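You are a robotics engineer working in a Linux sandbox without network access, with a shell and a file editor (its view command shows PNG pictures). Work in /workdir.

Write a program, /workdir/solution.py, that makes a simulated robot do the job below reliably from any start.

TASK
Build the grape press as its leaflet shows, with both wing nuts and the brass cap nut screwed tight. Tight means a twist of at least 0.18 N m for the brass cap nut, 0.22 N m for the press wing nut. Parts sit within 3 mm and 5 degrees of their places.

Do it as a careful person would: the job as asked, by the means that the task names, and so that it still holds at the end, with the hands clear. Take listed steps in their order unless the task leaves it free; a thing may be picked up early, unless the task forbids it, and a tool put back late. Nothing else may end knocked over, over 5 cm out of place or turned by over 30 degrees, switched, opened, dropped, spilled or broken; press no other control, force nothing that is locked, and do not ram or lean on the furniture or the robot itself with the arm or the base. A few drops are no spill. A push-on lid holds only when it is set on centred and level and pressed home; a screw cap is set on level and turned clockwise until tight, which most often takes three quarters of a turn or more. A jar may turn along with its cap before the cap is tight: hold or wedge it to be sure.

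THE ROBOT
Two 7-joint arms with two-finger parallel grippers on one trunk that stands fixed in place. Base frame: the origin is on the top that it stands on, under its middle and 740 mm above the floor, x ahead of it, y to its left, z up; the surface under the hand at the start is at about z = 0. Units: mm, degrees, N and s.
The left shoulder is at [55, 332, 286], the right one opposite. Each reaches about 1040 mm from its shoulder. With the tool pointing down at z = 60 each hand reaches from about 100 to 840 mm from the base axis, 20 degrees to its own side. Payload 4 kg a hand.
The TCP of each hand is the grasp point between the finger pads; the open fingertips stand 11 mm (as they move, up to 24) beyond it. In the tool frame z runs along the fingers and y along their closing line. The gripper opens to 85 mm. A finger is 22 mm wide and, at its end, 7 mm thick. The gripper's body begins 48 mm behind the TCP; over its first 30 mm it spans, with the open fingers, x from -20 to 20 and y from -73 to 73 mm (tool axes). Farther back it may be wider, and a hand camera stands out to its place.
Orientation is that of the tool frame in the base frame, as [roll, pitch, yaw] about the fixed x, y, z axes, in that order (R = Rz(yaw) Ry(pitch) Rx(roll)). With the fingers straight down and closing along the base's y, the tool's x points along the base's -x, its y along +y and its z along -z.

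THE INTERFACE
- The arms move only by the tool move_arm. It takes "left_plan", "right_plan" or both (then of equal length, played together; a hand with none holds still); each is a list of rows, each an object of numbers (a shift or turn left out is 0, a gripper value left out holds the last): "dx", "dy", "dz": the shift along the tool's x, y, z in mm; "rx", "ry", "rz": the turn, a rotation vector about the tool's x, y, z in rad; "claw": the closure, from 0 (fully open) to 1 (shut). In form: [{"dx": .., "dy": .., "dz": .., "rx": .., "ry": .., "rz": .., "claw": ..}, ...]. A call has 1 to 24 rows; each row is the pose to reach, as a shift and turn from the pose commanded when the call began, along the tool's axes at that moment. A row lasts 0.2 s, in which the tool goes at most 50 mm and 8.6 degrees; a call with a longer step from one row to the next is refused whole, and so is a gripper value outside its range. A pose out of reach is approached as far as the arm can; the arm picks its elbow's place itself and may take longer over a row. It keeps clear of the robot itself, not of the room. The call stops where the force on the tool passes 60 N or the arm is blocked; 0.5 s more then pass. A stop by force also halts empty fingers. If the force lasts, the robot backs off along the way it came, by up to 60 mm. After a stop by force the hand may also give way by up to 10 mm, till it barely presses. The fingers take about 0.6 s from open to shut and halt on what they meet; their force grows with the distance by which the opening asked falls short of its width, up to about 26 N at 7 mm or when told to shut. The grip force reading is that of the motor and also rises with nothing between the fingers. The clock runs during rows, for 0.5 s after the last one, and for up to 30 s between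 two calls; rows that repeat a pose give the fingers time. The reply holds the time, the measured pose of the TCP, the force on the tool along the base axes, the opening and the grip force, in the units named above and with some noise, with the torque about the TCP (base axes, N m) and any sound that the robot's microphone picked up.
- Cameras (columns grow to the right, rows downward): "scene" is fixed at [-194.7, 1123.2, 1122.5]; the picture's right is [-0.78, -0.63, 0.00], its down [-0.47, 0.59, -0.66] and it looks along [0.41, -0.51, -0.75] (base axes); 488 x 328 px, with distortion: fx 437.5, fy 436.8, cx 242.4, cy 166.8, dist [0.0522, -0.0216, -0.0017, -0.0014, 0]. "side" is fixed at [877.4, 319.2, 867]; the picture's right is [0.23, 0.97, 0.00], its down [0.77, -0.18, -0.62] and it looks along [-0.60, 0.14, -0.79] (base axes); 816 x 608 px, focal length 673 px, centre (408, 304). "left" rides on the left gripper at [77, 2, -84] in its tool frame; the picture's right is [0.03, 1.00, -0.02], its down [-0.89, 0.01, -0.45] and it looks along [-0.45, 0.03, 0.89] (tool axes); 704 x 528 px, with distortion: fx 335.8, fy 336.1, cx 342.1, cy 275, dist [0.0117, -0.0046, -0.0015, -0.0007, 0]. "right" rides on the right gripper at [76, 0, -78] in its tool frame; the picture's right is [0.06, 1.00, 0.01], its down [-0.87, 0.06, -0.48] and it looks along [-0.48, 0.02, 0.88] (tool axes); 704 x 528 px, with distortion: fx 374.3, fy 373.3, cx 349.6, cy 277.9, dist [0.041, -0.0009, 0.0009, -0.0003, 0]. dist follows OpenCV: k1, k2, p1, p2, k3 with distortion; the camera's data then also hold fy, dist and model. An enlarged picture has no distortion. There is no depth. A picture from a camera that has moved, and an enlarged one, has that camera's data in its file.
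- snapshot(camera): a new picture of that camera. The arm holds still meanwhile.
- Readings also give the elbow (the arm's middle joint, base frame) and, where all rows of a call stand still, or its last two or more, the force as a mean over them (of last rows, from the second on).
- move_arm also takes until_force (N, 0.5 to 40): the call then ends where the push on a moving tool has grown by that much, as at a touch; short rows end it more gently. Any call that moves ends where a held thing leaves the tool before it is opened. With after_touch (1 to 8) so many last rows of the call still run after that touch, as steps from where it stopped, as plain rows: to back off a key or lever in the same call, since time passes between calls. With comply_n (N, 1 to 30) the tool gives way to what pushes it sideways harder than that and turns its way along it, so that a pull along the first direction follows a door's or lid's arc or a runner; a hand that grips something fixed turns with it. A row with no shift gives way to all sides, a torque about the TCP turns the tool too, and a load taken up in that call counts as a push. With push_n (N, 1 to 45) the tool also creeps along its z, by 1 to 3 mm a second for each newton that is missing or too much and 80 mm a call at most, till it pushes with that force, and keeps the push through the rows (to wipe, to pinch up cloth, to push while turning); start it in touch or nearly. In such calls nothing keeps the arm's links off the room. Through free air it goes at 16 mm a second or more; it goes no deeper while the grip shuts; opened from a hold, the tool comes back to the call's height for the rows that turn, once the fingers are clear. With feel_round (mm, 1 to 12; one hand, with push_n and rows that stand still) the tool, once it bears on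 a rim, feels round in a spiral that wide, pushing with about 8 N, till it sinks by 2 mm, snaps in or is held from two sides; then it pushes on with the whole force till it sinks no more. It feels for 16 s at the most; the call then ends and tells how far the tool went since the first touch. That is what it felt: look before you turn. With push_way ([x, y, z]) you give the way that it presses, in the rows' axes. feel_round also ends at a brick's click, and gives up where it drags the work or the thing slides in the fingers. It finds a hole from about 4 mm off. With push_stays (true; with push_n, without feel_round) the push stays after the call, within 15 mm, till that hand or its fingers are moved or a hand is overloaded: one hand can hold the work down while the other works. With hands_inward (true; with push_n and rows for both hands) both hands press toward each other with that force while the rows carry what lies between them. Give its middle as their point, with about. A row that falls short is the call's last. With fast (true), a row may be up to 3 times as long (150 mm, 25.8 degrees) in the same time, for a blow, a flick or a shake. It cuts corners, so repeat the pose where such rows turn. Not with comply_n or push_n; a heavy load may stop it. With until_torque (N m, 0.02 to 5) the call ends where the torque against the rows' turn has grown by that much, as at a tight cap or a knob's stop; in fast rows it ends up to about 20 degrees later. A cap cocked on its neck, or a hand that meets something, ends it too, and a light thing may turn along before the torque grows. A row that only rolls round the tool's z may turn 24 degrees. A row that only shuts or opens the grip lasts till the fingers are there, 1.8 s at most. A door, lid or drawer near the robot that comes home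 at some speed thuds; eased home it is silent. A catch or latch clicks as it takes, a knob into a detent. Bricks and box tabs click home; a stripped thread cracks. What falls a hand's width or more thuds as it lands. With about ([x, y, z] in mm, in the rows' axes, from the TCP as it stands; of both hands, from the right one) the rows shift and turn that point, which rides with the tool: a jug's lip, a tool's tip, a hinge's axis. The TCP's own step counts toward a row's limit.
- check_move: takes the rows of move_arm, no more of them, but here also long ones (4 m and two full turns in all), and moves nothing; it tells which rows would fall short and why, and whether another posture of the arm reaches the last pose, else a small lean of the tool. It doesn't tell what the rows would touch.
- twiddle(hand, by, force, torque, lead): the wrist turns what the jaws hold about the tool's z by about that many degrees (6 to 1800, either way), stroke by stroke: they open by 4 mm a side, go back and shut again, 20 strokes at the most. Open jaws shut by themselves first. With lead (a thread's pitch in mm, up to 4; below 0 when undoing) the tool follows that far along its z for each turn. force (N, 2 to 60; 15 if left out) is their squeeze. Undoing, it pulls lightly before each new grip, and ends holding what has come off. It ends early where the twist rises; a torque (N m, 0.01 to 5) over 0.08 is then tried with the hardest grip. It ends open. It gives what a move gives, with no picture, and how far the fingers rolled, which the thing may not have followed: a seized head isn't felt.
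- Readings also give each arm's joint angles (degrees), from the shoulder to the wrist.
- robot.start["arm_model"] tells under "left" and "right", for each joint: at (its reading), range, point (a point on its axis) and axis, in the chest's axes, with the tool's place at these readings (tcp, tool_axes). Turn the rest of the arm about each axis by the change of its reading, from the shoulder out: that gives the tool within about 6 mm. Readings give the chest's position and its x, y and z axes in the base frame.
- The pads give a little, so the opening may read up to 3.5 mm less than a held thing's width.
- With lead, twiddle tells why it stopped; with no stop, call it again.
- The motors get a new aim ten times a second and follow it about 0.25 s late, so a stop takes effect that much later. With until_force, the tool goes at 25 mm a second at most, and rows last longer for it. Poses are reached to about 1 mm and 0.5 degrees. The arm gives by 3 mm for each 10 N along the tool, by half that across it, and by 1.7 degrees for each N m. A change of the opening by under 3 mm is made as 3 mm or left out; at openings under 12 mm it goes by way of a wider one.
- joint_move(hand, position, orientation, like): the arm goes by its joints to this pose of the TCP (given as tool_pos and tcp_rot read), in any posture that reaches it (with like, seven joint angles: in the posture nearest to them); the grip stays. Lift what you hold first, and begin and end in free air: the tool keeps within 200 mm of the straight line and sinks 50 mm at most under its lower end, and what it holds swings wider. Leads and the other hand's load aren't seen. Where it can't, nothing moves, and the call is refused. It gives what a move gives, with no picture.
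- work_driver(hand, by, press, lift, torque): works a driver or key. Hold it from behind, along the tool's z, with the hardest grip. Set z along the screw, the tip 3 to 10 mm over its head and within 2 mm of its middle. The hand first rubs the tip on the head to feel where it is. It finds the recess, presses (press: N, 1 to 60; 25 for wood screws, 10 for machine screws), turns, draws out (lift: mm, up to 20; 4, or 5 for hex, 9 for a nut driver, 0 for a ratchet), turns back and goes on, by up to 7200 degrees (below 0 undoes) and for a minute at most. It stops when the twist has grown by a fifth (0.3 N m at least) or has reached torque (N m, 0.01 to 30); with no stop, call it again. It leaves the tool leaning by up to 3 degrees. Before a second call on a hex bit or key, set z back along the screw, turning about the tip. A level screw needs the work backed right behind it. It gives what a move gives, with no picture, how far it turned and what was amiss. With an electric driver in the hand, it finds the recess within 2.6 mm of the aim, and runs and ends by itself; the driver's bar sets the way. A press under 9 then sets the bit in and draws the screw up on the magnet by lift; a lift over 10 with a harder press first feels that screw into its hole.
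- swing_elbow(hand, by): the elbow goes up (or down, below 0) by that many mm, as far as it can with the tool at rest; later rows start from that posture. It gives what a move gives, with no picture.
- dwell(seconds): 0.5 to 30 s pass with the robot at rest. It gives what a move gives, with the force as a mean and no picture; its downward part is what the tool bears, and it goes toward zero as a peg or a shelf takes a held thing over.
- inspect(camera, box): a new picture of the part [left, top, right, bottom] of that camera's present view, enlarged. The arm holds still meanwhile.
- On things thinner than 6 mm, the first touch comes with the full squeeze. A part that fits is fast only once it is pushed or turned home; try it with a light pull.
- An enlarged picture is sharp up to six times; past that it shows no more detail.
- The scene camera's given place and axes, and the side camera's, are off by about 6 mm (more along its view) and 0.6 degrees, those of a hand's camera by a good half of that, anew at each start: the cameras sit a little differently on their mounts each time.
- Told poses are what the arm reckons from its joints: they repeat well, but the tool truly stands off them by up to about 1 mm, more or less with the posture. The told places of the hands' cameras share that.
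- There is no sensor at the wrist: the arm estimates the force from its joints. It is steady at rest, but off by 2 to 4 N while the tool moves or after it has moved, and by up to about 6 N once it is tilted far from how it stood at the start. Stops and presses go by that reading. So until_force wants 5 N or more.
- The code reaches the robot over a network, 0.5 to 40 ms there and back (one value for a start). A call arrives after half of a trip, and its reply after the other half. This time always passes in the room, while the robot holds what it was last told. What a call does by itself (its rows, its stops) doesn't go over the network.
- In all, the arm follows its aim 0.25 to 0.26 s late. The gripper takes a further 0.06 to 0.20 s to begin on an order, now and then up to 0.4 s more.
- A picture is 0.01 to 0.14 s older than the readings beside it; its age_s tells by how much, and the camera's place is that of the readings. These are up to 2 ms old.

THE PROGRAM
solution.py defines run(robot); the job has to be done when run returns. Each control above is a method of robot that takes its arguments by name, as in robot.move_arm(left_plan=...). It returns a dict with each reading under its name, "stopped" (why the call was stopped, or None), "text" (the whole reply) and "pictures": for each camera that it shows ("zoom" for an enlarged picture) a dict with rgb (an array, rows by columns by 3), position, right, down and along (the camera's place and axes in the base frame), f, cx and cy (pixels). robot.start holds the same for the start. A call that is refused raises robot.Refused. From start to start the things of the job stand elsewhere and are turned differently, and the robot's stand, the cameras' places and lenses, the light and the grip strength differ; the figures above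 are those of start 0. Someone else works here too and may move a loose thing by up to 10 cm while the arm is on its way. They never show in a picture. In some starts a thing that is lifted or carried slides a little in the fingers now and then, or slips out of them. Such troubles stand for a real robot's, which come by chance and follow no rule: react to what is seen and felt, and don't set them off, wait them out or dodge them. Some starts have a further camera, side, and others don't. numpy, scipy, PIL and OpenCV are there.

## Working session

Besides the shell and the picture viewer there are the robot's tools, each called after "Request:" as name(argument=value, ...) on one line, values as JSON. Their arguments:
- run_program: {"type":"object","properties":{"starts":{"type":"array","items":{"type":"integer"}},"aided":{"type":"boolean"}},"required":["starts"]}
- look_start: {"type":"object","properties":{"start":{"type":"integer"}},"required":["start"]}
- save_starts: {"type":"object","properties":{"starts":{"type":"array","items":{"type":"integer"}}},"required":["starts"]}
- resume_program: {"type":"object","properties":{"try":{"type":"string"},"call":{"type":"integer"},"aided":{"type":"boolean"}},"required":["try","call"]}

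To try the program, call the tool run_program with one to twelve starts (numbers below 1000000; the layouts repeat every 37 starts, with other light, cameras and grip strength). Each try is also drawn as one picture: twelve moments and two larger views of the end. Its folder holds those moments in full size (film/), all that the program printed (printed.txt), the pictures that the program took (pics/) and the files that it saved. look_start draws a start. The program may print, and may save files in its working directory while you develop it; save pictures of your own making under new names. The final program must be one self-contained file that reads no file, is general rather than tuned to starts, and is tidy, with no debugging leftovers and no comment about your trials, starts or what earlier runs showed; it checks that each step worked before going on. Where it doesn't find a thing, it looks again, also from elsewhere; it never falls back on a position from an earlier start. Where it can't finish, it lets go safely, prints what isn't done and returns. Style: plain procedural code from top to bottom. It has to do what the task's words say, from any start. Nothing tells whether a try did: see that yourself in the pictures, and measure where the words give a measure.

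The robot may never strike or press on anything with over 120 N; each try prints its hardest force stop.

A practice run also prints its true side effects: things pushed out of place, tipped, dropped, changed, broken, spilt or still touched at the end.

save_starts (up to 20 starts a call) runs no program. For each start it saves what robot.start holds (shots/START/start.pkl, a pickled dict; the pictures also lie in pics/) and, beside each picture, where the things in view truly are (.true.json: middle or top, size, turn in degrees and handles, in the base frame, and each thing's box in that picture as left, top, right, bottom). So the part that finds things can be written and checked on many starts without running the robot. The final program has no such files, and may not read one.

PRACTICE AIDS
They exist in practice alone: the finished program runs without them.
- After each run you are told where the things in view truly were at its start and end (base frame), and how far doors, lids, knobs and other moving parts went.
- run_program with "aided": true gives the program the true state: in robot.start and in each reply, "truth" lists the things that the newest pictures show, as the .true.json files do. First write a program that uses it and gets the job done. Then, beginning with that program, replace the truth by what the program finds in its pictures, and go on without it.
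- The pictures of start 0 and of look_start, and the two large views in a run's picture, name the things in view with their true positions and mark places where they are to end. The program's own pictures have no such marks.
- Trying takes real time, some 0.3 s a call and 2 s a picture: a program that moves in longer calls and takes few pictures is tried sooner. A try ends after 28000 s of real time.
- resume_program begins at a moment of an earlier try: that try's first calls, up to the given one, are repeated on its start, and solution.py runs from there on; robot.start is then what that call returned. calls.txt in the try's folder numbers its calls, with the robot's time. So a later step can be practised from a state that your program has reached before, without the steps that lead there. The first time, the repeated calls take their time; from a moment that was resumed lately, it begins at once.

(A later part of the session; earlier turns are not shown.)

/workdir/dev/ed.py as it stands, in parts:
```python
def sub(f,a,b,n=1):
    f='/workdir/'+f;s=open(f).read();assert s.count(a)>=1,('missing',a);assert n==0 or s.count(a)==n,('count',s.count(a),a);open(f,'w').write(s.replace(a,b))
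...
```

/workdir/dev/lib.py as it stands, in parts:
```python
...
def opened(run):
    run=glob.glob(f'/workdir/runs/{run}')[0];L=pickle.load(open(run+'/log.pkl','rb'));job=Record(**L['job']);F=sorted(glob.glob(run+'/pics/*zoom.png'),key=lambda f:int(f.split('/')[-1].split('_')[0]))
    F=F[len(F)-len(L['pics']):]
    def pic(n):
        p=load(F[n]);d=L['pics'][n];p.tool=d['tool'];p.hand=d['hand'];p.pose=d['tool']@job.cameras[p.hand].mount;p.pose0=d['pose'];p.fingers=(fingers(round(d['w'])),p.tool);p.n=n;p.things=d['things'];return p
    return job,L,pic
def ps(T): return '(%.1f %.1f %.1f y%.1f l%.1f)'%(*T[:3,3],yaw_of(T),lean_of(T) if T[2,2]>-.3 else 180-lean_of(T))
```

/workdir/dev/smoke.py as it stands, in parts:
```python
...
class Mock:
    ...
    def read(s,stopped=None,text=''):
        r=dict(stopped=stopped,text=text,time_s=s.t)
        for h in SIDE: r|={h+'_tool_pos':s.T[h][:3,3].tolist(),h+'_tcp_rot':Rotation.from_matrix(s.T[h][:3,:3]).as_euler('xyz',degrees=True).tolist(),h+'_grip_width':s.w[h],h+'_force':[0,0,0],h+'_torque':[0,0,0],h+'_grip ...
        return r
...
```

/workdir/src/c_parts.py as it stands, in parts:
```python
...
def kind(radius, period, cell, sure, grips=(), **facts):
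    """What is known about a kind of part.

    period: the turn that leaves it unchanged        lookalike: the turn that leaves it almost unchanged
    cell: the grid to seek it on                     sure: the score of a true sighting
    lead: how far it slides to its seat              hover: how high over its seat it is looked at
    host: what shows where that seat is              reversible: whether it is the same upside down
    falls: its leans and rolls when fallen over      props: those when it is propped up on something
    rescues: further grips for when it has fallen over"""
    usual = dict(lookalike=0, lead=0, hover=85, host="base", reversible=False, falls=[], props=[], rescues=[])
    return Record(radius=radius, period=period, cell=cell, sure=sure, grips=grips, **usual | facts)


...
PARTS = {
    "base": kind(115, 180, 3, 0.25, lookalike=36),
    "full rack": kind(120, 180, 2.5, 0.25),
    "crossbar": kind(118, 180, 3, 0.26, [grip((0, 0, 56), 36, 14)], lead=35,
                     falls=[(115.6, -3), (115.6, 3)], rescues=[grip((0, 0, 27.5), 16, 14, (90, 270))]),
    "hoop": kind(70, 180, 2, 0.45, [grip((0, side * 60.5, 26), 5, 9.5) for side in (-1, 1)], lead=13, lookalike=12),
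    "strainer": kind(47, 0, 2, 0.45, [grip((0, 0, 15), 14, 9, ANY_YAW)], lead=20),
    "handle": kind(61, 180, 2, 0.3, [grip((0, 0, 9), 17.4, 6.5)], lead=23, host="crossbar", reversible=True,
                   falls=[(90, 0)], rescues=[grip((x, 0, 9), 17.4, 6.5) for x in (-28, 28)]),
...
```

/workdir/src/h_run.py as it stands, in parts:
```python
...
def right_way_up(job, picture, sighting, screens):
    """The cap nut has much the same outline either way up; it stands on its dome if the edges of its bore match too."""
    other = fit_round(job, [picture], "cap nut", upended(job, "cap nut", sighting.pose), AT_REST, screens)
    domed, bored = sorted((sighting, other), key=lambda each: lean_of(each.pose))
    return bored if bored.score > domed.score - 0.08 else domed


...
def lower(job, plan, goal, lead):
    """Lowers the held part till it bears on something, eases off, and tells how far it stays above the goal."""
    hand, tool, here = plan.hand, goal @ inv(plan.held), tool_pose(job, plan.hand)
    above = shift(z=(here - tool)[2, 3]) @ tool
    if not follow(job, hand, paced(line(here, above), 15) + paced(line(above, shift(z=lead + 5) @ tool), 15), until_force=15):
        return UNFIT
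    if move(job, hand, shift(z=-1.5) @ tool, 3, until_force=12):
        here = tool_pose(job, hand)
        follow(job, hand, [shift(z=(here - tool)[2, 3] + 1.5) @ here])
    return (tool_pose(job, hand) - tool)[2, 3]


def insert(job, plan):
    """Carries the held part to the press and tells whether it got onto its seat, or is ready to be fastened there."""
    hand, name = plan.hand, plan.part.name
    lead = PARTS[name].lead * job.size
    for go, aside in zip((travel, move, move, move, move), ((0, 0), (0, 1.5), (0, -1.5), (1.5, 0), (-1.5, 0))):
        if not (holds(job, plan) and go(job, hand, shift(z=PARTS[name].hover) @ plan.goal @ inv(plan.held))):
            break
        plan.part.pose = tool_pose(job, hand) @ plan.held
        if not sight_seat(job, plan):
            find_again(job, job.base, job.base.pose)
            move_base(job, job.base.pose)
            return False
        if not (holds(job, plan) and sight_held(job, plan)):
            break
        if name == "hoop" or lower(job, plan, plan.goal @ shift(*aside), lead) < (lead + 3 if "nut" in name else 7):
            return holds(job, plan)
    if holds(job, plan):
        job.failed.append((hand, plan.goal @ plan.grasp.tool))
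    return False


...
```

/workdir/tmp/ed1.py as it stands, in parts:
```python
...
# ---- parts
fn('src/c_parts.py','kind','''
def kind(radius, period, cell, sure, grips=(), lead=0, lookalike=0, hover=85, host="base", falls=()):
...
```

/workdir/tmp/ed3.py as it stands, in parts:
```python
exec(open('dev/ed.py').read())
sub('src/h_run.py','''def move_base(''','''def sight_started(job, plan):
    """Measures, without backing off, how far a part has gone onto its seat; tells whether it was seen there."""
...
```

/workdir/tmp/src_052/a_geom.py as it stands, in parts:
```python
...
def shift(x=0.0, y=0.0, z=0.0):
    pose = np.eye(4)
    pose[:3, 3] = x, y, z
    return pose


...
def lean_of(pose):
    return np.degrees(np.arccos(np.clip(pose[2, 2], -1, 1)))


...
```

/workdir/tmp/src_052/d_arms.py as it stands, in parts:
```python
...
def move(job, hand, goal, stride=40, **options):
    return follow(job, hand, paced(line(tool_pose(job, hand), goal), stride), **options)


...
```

```bash
cd /workdir; sed -n '/^#12 /,/^#13 /p' runs/053_start116/printed.txt | cut -c1-200; sed -n '/^#12 /,/^#13 /p' runs/048_start40/printed.txt | cut -c1-200; cat src/a_geom.py src/b_shapes.py src/d_arms.py
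```

```text
#12 call 421 crossbar
[t735 w949 p121] TAKE crossbar (195.1 -137.4 -2.7 y-72.0 l0.1) left cost 0.0 w 35 tilt 0 (195.1 -137.3 62.3 y-72.0 l0.1) -> (455.0 -108.8 176.9 y54.8 l0.0)
   sight p121 True 0.53 sh 0.97 [-1.   0.4  0.3] [-0.   0.   0.1]
   guide p122 0.39 sh 0.72 [-0.3 -0.  -0. ] [-0.1  0.3  0. ]
   took t752.6 True w 0.2 30.3 [-2.2, -3.9, -0.7]
   base p123 0.57 sh 0.08 [-0.7  0.4 -0.1] [-0.  -0.   0.1]
   held p125 0.40 sh 0.76 [-1.2  0.2 -1.2] [-0.1  2.1  0.1] w 0.2
   !send c441 t767.8 left 14 until_force row 6: touch (453.8 -111.1 210.9 y54.9 l2.0) 
   short 33.2 [-0.1 -0.7]
   base p126 0.59 sh 0.08 [ 0.  -0.1 -0.1] [-0.  -0.   0.1]
   held p128 0.40 sh 0.73 [-1.8 -0.   0.1] [-0.1  0.4 -0.1] w 0.2
   short -0.5 [ 0.3 -0.1]
   sight p129 True 0.51 sh 0.93 [ 0.3  0.5 -0.4] [ 0.1  0.2 -0.6]
#13 call 452 washer
#12 call 490 crossbar
[t1101 w2402 p135] TAKE crossbar (240.3 191.9 -0.4 y31.0 l0.0) right cost 0.3 w 34 tilt 0 (240.3 191.9 61.9 y31.0 l0.0) -> (305.2 -36.2 169.8 y84.3 l0.0)
   sight p135 True 0.54 sh 0.96 [1.2 0.4 0.2] [-0.   0.  -0.1]
   guide p136 0.37 sh 0.76 [-0.5 -0.5 -0.5] [ 0.   0.3 -0. ]
   took t1128.5 True w -0.2 42.4 [-0.2, 0.7, 0.5]
   straighten right (305.7 -34.6 360.5 y84.6 l0.1) [  4  20 -66  84  18  87  16] [47 10 -3 86  1 84 34] None 3.6s
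   base p137 0.45 sh 0.07 [-1.9 -2.4 -0. ] [ 0. -0. -0.]
   held p139 0.44 sh 0.81 [-0.7 -0.1 -0.1] [-0.  -0.1  0.3] w -0.2
   !send c514 t1144.8 right 14 until_force row 6: touch (307.9 -36.9 202.7 y84.1 l0.1) 
   short 32.3 [0.4 0.2]
   base p140 0.47 sh 0.09 [ 1.9  2.3 -0. ] [-0. -0. -0.]
   held p142 0.44 sh 0.78 [0.1 0.  0.1] [ 0.  -0.2  0. ] w -0.2
   short -0.6 [0.7 0.6]
   sight p143 True 0.49 sh 0.92 [1.1 0.9 0.1] [-0.   0.2  0.7]
#13 call 525 washer
"""Builds the grape press: strainer, ten staves, hoop, crossbar, washers, wing nuts, handle, cap nut.

Things are found and measured by fitting edge models to the pictures of the hand cameras.
Poses are 4 x 4 matrices in the base frame; lengths are in mm and angles in degrees.
"""
import contextlib
import functools
import itertools
import re
from types import SimpleNamespace as Record

import cv2
import numpy as np
from numpy.linalg import inv, norm
from scipy import fft
from scipy.optimize import least_squares
from scipy.spatial import ConvexHull, KDTree
from scipy.spatial.transform import Rotation


# ---------------------------------------------------------------- poses

def shift(x=0.0, y=0.0, z=0.0):
    pose = np.eye(4)
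    pose[:3, 3] = x, y, z
    return pose


def turn(x=0.0, y=0.0, z=0.0):
    """The turn by a rotation vector."""
    pose = np.eye(4)
    pose[:3, :3] = cv2.Rodrigues(np.radians(np.array([x, y, z], float)))[0]
    return pose


def apply(pose, points):
    return np.asarray(points, float) @ pose[:3, :3].T + pose[:3, 3]


def turn_of(pose):
    return Rotation.from_matrix(pose[:3, :3]).as_rotvec(degrees=True)


def yaw_of(pose):
    return np.degrees(np.arctan2(pose[1, 0], pose[0, 0]))


def lean_of(pose):
    return np.degrees(np.arccos(np.clip(pose[2, 2], -1, 1)))


def is_fallen(pose):
    return bool(lean_of(pose) > 20)


def is_near(a, b, distance, angle):
    return norm((a - b)[:3, 3]) < distance and norm(turn_of(inv(a) @ b)) < angle


def wrap(angle, period=360):
    return (angle + period / 2) % period - period / 2


def swing(a, b):
    """The smallest turn that takes direction a to direction b, as a rotation vector."""
    axis = np.cross(a, b) + (1e-9, 0, 0)
    return axis / norm(axis) * np.degrees(np.arctan2(norm(axis), np.dot(a, b)))


def nudged(pose, step):
    """The pose, shifted and turned along its own axes."""
    return pose @ shift(*step[:3]) @ turn(*step[3:6])


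def level_steps(pose, sizes):
    """Six steps along a pose's own axes, which shift and turn it by these sizes along the level axes nearest to them."""
    return np.diag(np.maximum(sizes, 1e-3)) @ np.kron(np.eye(2), turn(*swing(pose[2, :3], (0, 0, 1)))[:3, :3])


# ---------------------------------------------------------------- shapes

def block(corners, pose=np.eye(4)):
    """A convex solid: its face planes and its edges."""
    corners = apply(pose, corners)
    hull = ConvexHull(corners)
    edges = []
    for face, others in enumerate(hull.neighbors):
        for other in others[others > face]:
            if hull.equations[face, :3] @ hull.equations[other, :3] < 0.99:
                edges.append(corners[np.intersect1d(hull.simplices[face], hull.simplices[other])])
    return Record(planes=np.unique(hull.equations.round(5), axis=0), edges=edges, profile=None)


def loft(*levels, pose=np.eye(4)):
    """A convex solid through the rectangles (x0, x1, y0, y1, z)."""
    return block([(x, y, z) for x0, x1, y0, y1, z in levels for x in (x0, x1) for y in (y0, y1)], pose)


def box(x0, x1, y0, y1, z0, z1, pose=np.eye(4)):
    return loft((x0, x1, y0, y1, z0), (x0, x1, y0, y1, z1), pose=pose)


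def lathe(*profile, x=0.0, y=0.0, smooth=()):
    """An upright solid of revolution through the points (radius, z); the smooth ones show no edge."""
    return Record(profile=np.array(profile, float), centre=np.array([x, y, 0.0]), smooth=smooth)


def shape(solids, spacing):
    """Solids with points along their edges, and the edges' directions there."""
    points, ways = [], []
    for solid in solids:
        if solid.profile is None:
            for a, b in solid.edges:
                count = int(norm(b - a) / spacing + 0.5)
                points += [a + (b - a) * (i + 0.5) / count for i in range(count)]
                ways += [(b - a) / norm(b - a)] * count
            continue
        for index, (radius, z) in enumerate(solid.profile):
            if radius > 0 and index not in solid.smooth:
                for a in np.linspace(0, 2 * np.pi, max(int(2 * np.pi * radius / spacing), min(int(5 * radius), 24)), False):
                    points.append(solid.centre + (radius * np.cos(a), radius * np.sin(a), z))
                    ways.append((-np.sin(a), np.cos(a), 0))
    points = np.array(points)
    return Record(solids=solids, spacing=spacing, points=points, ways=np.array(ways),
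                  footprint=ConvexHull(points[:, :2]).equations,
                  bounds=box(*np.array([points.min(0) - 1, points.max(0) + 1]).T.ravel()))


def outline(form, eye):
    """The edge points of a shape and the points on the contours of its round solids, seen from eye."""
    points, ways = [form.points], [form.ways]
    for solid in form.solids:
        if solid.profile is None:
            continue
        x, y, z = eye - solid.centre
        for (r0, z0), (r1, z1) in zip(solid.profile, solid.profile[1:]):
            count = int(abs(z1 - z0) / form.spacing + 0.5)
            cosine = (r0 + (r1 - r0) * (z - z0) / (z1 - z0)) / (np.hypot(x, y) + 1e-9) if count else 1
            if abs(cosine) < 1:
                for a in np.arctan2(y, x) + np.arccos(cosine) * np.array([-1, 1]):
                    low, high = (solid.centre + (r * np.cos(a), r * np.sin(a), h) for r, h in ((r0, z0), (r1, z1)))
                    points.append(low + np.outer((np.arange(count) + 0.5) / count, high - low))
                    ways.append(np.tile((high - low) / norm(high - low), (count, 1)))
    return np.vstack(points), np.vstack(ways)


def hides(solid, points, eye):
    """Which of the points lie behind the solid, seen from eye."""
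    ray = eye - points
    length = norm(ray, axis=1, keepdims=True)
    ray = ray / length
    with np.errstate(all="ignore"):
        if solid.profile is None:
            rate = ray @ solid.planes[:, :3].T + 1e-12
            meet = -(points @ solid.planes[:, :3].T + solid.planes[:, 3] + 0.05) / rate
            enter = np.where(rate < 0, meet, 0).max(1)
            return enter < np.where(rate > 0, meet, length).min(1)
        x, y, z = (points - solid.centre).T[:, :, None]
        u, v, w = ray.T[:, :, None]
        (r0, z0), (dr, dz) = solid.profile[:-1].T, np.diff(solid.profile, axis=0).T
        dz = np.where(dz == 0, 1e-3, dz)
        radius, growth = r0 + dr * (z - z0) / dz, dr * w / dz
        a, b, c = u * u + v * v - growth ** 2, x * u + y * v - radius * growth, x * x + y * y - radius ** 2
        hidden = np.zeros(len(points), bool)
        for sign in (-1, 1):
            meet = (-b + sign * np.sqrt(b * b - a * c)) / a
            share = (z + meet * w - z0) / dz
            hidden |= ((meet > 0.3) & (meet < length) & (share >= 0) & (share <= 1)).any(1)
        return hidden


def hidden_by(bodies, points, eye):
    """Which of the points lie behind one of the bodies, each a shape with its pose and size."""
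    hidden = np.zeros(len(points), bool)
    for form, placing in bodies:
        back = inv(placing)
        local, local_eye = apply(back, points), apply(back, eye)
        open_ = np.flatnonzero(~hidden & hides(form.bounds, local, local_eye))
        for solid in form.solids:
            if len(open_):
                behind = hides(solid, local[open_], local_eye)
                hidden[open_[behind]] = True
                open_ = open_[~behind]
    return hidden



# ---------------------------------------------------------------- the arms

SIDE = {"left": 1, "right": -1}
SHOULDER = {hand: np.array([60, 330 * side, 285.7]) for hand, side in SIDE.items()}
UPPER_ARM, FOREARM, WRIST_TO_TCP = 420.8, 314.4, 309.5
DOWN = turn(x=180)
TRAVEL_HEIGHT = 360
MAST_BEARING = -97
WRIST_SOLIDS = [box(-40, 40, -40, 40, -350, -100), box(38, 103, -20, 20, -125, -76), box(-62, -34, -25, 25, -124, -84),
                box(0, 79, -47, 47, -170, -138)]
CAMERA_CORNER = (103, 0, -76)
COLUMNS = shape([lathe(*[(57, z) for z in range(0, 750, 15)], x=60, y=330 * side) for side in SIDE.values()]
                + [lathe(*[(60, z) for z in range(0, 101, 20)])]
                + [lathe((28, z), (28, z + 15), x=10 - z / 4) for z in range(100, 700, 30)], 12)


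def fingertip(width):
    """How far the fingertips stand beyond the TCP at an opening."""
    return np.sqrt(57 ** 2 - (width / 2 - 6) ** 2) - 33


@functools.cache
def fingers(width):
    """The shape of the palm and the fingers in the tool frame."""
    y, tip = width / 2, fingertip(width)
    solids = [box(-20, 20, -45, 45, -102, -48)]
    for side in (turn(), turn(z=180)):
        solids += [box(-11, 11, y, y + 7.5, tip - 38, tip, side), box(-8, 8, y + 7, y + 14.5, tip - 40, tip - 6, side),
                   loft((-14, 14, y + 1, y + 17, tip - 38), (-14, 14, y, y + 32, tip - 47), (-20, 20, y, 74, -62),
                        (-20, 20, y, 70, -98), pose=side)]
    return shape(solids, 20)


def opening(job, hand):
    return job.reading[hand + "_grip_width"]


def tool_pose(job, hand):
    pose = shift(*job.reading[hand + "_tool_pos"])
    pose[:3, :3] = Rotation.from_euler("xyz", job.reading[hand + "_tcp_rot"], degrees=True).as_matrix()
    return pose


def posture(hand, pose):
    """The elbow's bend, the forearm's roll, the wrist's bend and the hand's roll at a tool pose."""
    x, y, z = apply(pose, (0, 0, -WRIST_TO_TCP)) - SHOULDER[hand]
    elbow = np.arccos(np.clip((x * x + y * y + z * z - UPPER_ARM ** 2 - FOREARM ** 2) / (2 * UPPER_ARM * FOREARM), -1, 1))
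    slope = np.arctan2(np.hypot(x, y), z) + np.arctan2(UPPER_ARM * np.sin(elbow), FOREARM + UPPER_ARM * np.cos(elbow))
    axes = turn(y=-np.degrees(slope)) @ turn(z=-np.degrees(np.arctan2(y, x))) @ pose
    return np.degrees([elbow, np.arctan2(axes[1, 2], axes[0, 2]), np.arccos(axes[2, 2]), np.arctan2(-axes[2, 1], axes[2, 0])])


def leeway(hand, pose, most_roll=158):
    """The angle that is left to the nearest joint limit; it is negative out of reach."""
    elbow, forearm, wrist, roll = posture(hand, pose)
    return min(elbow - 14, 142 - elbow, 100 - abs(forearm), wrist - 14, 114 - wrist, most_roll - abs(roll))


def to_polar(hand, pose, roll=None):
    """A tool pose as bearing and distance from the shoulder, height, two leans and twist."""
    x, y = pose[:2, 3] - SHOULDER[hand][:2]
    bearing = np.degrees(np.arctan2(y, x))
    axes = turn(z=-bearing) @ pose
    lean = swing((0, 0, -1), axes[:3, 2])
    roll = posture(hand, pose)[3] if roll is None else roll
    return np.array([bearing, np.hypot(x, y), pose[2, 3], *lean[:2], wrap(yaw_of(turn(*-lean) @ axes) + roll) - roll])


def from_polar(hand, polar):
    bearing, distance, height, lean_x, lean_y, twist = polar
    return shift(*SHOULDER[hand][:2]) @ turn(z=bearing) @ shift(distance, 0, height) @ turn(lean_x, lean_y) @ turn(z=twist) @ DOWN


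def raised(hand, polar, height):
    """The polar pose lifted to a height: upright at the top, within reach and clear of the robot."""
    if polar[2] > height - 5:
        return polar
    share = np.clip((height - 150) / (TRAVEL_HEIGHT - 150), 0, 1)
    x, y = from_polar(hand, polar)[:2, 3] - SHOULDER[hand][:2]
    if y * SIDE[hand] < -150:
        x += share * max(0, 175 - x)
    distance = np.hypot(x, y)
    polar = np.array([np.degrees(np.arctan2(y, x)), distance + share * max(0, 200 - distance), height,
                      *polar[3:5] * (1 - share), np.clip(polar[5], -155 - 25 * (1 - share), 155 + 25 * (1 - share))])
    while polar[1] > 400 and (np.array([-1, 0, 1, 0]) * posture(hand, from_polar(hand, polar)) > [-16, 0, 113, 0]).any():
        polar[1] -= 5
    return polar


def route(job, hand, goal):
    """The legs of the way to the goal, each a list of tool poses: up if need be, across, and down if need be."""
    start = to_polar(hand, tool_pose(job, hand), job.reading[hand + "_joint angles"][6] * SIDE[hand])
    end = to_polar(hand, goal)
    heights = np.linspace(150, TRAVEL_HEIGHT, 5)
    up, down = ([polar] + [raised(hand, polar, height) for height in heights] for polar in (start, end))
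    middle = (up[-1] + down[-1]) / 2
    sweep = abs(up[-1][0] - down[-1][0])
    bulge = max(middle[1] * np.cos(np.radians(sweep / 2)), min(7 * sweep, 330)) - middle[1]
    across = [up[-1] + (down[-1] - up[-1]) * t + np.array([0, 4 * t * (1 - t) * bulge, 0, 0, 0, 0]) for t in np.linspace(0, 1, 13)]
    for polar in across[1:-1]:
        polar[1] = min(polar[1], 200 + 17 * max(0, polar[0] * SIDE[hand] - MAST_BEARING))
    return [paced([from_polar(hand, polar) for a, b in zip(leg, leg[1:]) for polar in np.linspace(a, b, int(norm(a - b)) + 2)])
            for leg in (up, across, down[::-1]) if norm(leg[0] - leg[-1]) > 0]


def line(start, goal):
    step = inv(start) @ goal
    return [nudged(start, np.r_[step[:3, 3], turn_of(step)] * t) for t in np.linspace(0, 1, 200)]


def paced(path, stride=40):
    """A finely spaced path thinned out to one pose for each row."""
    steps = [inv(a) @ b for a, b in zip(path, path[1:])]
    done = np.cumsum([0] + [max(norm(step[:3, 3]) / stride, norm(turn_of(step)) / 6.5) + 1e-6 for step in steps])
    marks = np.linspace(0, done[-1], int(done[-1]) + 2)[1:]
    return [path[round(index)] for index in np.interp(marks, done, range(len(path)))]


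def rows_from(origin, poses):
    steps = [inv(origin) @ pose for pose in poses]
    return [dict(zip(("dx", "dy", "dz", "rx", "ry", "rz"), np.r_[step[:3, 3], np.radians(turn_of(step))].round(5).tolist()))
            for step in steps]


def send(job, hand, rows, **options):
    """Plays the rows and tells whether they ran to their end."""
    job.reading = job.robot.move_arm(**{hand + "_plan": rows}, **options)
    return not job.reading["stopped"]


def follow(job, hand, poses, **options):
    """Goes through the poses, one for each row, and tells whether nothing stopped the tool or kept it from the last."""
    if not is_near(tool_pose(job, hand), poses[0], 49, 8.5):
        poses = paced(line(tool_pose(job, hand), poses[0])) + poses[1:]
    origins = [tool_pose(job, hand), *poses]
    if not all(send(job, hand, rows_from(origins[first], poses[first:first + 24]), **options) for first in range(0, len(poses), 24)):
        return False
    return "out of reach" not in job.reading["text"] or is_near(tool_pose(job, hand), poses[-1], 2, 1.5)


def straighten(job, hand):
    """Brings the elbow back over the line from the shoulder to the wrist, once it has drifted far from there."""
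    if abs(job.reading[hand + "_joint angles"][2]) < 65:
        return
    x, y, _ = apply(tool_pose(job, hand), (0, 0, -WRIST_TO_TCP)) - SHOULDER[hand]
    elbow, _, wrist, roll = posture(hand, tool_pose(job, hand)).tolist()
    with contextlib.suppress(job.robot.Refused):
        job.reading = job.robot.joint_move(
            hand=hand, position=job.reading[hand + "_tool_pos"], orientation=job.reading[hand + "_tcp_rot"],
            like=[-SIDE[hand] * float(np.degrees(np.arctan2(y, x))), 20, 0, elbow, 0, wrist, SIDE[hand] * roll])


def travel(job, hand, goal):
    """Goes up, across and down to the goal, and tells whether the tool got there."""
    for _ in range(2):
        for leg in route(job, hand, goal):
            if tool_pose(job, hand)[2, 3] > TRAVEL_HEIGHT - 40:
                straighten(job, hand)
            if not follow(job, hand, leg):
                break
        else:
            return True
        if job.reading["stopped"]:
            break
    return False


def move(job, hand, goal, stride=40, **options):
    return follow(job, hand, paced(line(tool_pose(job, hand), goal), stride), **options)


def set_opening(job, hand, width):
    send(job, hand, [{"claw": float(np.clip(1 - width / 85, 0, 1))}])


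def park(job, hand):
    rest = from_polar(hand, (72 * SIDE[hand], 350, 400, 0, 0, 0))
    if norm((tool_pose(job, hand) - rest)[:3, 3]) > 30:
        travel(job, hand, rest)


def visit(job, hand, goal):
    """Takes one hand to the goal, with the other one out of its way."""
    park(job, "left" if hand == "right" else "right")
    job.hand = hand
    return travel(job, hand, goal)
```

```bash
cd /workdir; cat > tmp/e.py <<'E'
exec(open('dev/ed.py').read())
H='src/h_run.py';C='src/c_parts.py'
sub(H,'if move(job, hand, shift(z=-1.5) @ tool, 3, until_force=12):','if move(job, hand, shift(z=-1.5) @ tool, 3, until_force=PARTS[plan.part.name].push):')
sub(H,'''    for go, aside in zip((travel, move, move, move, move), ((0, 0), (0, 1.5), (0, -1.5), (1.5, 0), (-1.5, 0))):
''','''    for aside in ((0, 0), (1.5, 0), (-1.5, 0), (0, 1.5), (0, -1.5), (3, 0), (-3, 0)):
        go = move if any(aside) else travel
''')
sub(C,'''    rescues: further grips for when it has fallen over"""
    usual = dict(lookalike=0, lead=0, hover=85, host''','''    push: the force that brings it home              rescues: further grips for when it has fallen over"""
    usual = dict(lookalike=0, lead=0, hover=85, push=12, host''')
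sub(C,'lead=23, host="crossbar"','lead=23, push=20, host="crossbar"')
E
python3 tmp/e.py; ./mk.sh dev/x_log.py; python3 dev/smoke.py 041_start19 | tail -5 | cut -c1-200
cat > tmp/t.py <<'E'
exec(open('dev/lib.py').read())
for run,ns in (('053_start121',(182,184,185)),('048_start63',(429,416,406)),('041_start30',(185,))):
  job,L,pic=opened(run)
  for n in ns:
    p=pic(n);b=max([f for f in L['fits'] if f[0]==n],key=lambda f:f[4])
    r=right_way_up(job,p,Record(pose=b[3],score=b[4]),());print(run,n,ps(b[3]),round(b[4],2),ps(r.pose),round(r.score,2),lean_of(r.pose))
E
python3 tmp/t.py
```

```text
1800 solution.py
   guide p114 0.60 sh 1.00 [-0.  0.  0.] [-0.  0. -0.]
   sight p114 True 0.60 sh 1.00 [-0. -0.  0.] [-0.  0.  0.]
   guide p115 0.60 sh 1.00 [-0. -0.  0.] [-0.  0.  0.]
   took t414.4 True w 0.0 0 [0, 0, 0]
   short -1.5 [0. 0.]
053_start121 182 (95.5 -62.3 -6.4 y0.0 l0.0) 0.73 (95.5 -62.3 -6.4 y0.0 l0.0) 0.73 0.005444713223350472
053_start121 184 (83.7 -57.8 -6.2 y2.3 l0.0) 0.6 (85.0 -58.8 11.1 y4.3 l0.0) 0.73 179.9627128934712
053_start121 185 (84.3 -57.6 -5.1 y2.3 l0.0) 0.62 (85.6 -59.0 11.2 y2.3 l0.0) 0.62 179.99641007683996
048_start63 429 (383.9 356.6 13.9 y-109.6 l0.0) 0.76 (383.9 356.6 13.9 y-109.6 l0.0) 0.76 179.98723189459128
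048_start63 416 (379.5 309.3 -4.8 y-150.1 l0.3) 0.79 (379.5 309.3 -4.8 y-150.1 l0.3) 0.79 0.2824887987642854
048_start63 406 (227.1 285.8 -3.8 y0.0 l0.0) 0.52 (227.1 285.8 -3.8 y0.0 l0.0) 0.52 0.005070820011740919
041_start30 185 (12.5 -137.4 -1.1 y-0.0 l0.0) 0.82 (12.5 -137.4 -1.1 y-0.0 l0.0) 0.82 0.0018454684209028734Traceback (most recent call last):
  File "/workdir/dev/smoke.py", line 41, in <module>
    for name,seat in steps(job)[k:]: mount(job,name,seat)
                                     ~~~~~^^^^^^^^^^^^^^^
  File "solution.py", line 1722, in g
    r=f(*a,**k)
  File "solution.py", line 1654, in mount
    find_again(job, part, plan.source)
    ~~~~~~~~~~^^^^^^^^^^^^^^^^^^^^^^^^
  File "solution.py", line 1722, in g
    r=f(*a,**k)
  File "solution.py", line 1722, in g
    r=f(*a,**k)
  File "solution.py", line 1080, in find_again
    if pictures := pictures_of(job, middle_of(job, name, poses[0]), view_radius(name), 3, others):
                   ~~~~~~~~~~~^^^^^^^^^^^^^^^^^^^^^^^^^^^^^^^^^^^^^^^^^^^^^^^^^^^^^^^^^^^^^^^^^^^
  File "solution.py", line 1039, in pictures_of
    wipe_out(job, pictures[-1], known)
    ~~~~~~~~^^^^^^^^^^^^^^^^^^^^^^^^^^
  File "solution.py", line 1008, in wipe_out
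    picture.edges[(known * picture.edges[..., :2]).sum(2) > 0.85 * picture.edges[..., 2], :2] = 0
                   ~~~~~~^~~~~~~~~~~~~~~~~~~~~~~~
ValueError: operands could not be broadcast together with shapes (528,704,2) (2,2,2) 
```

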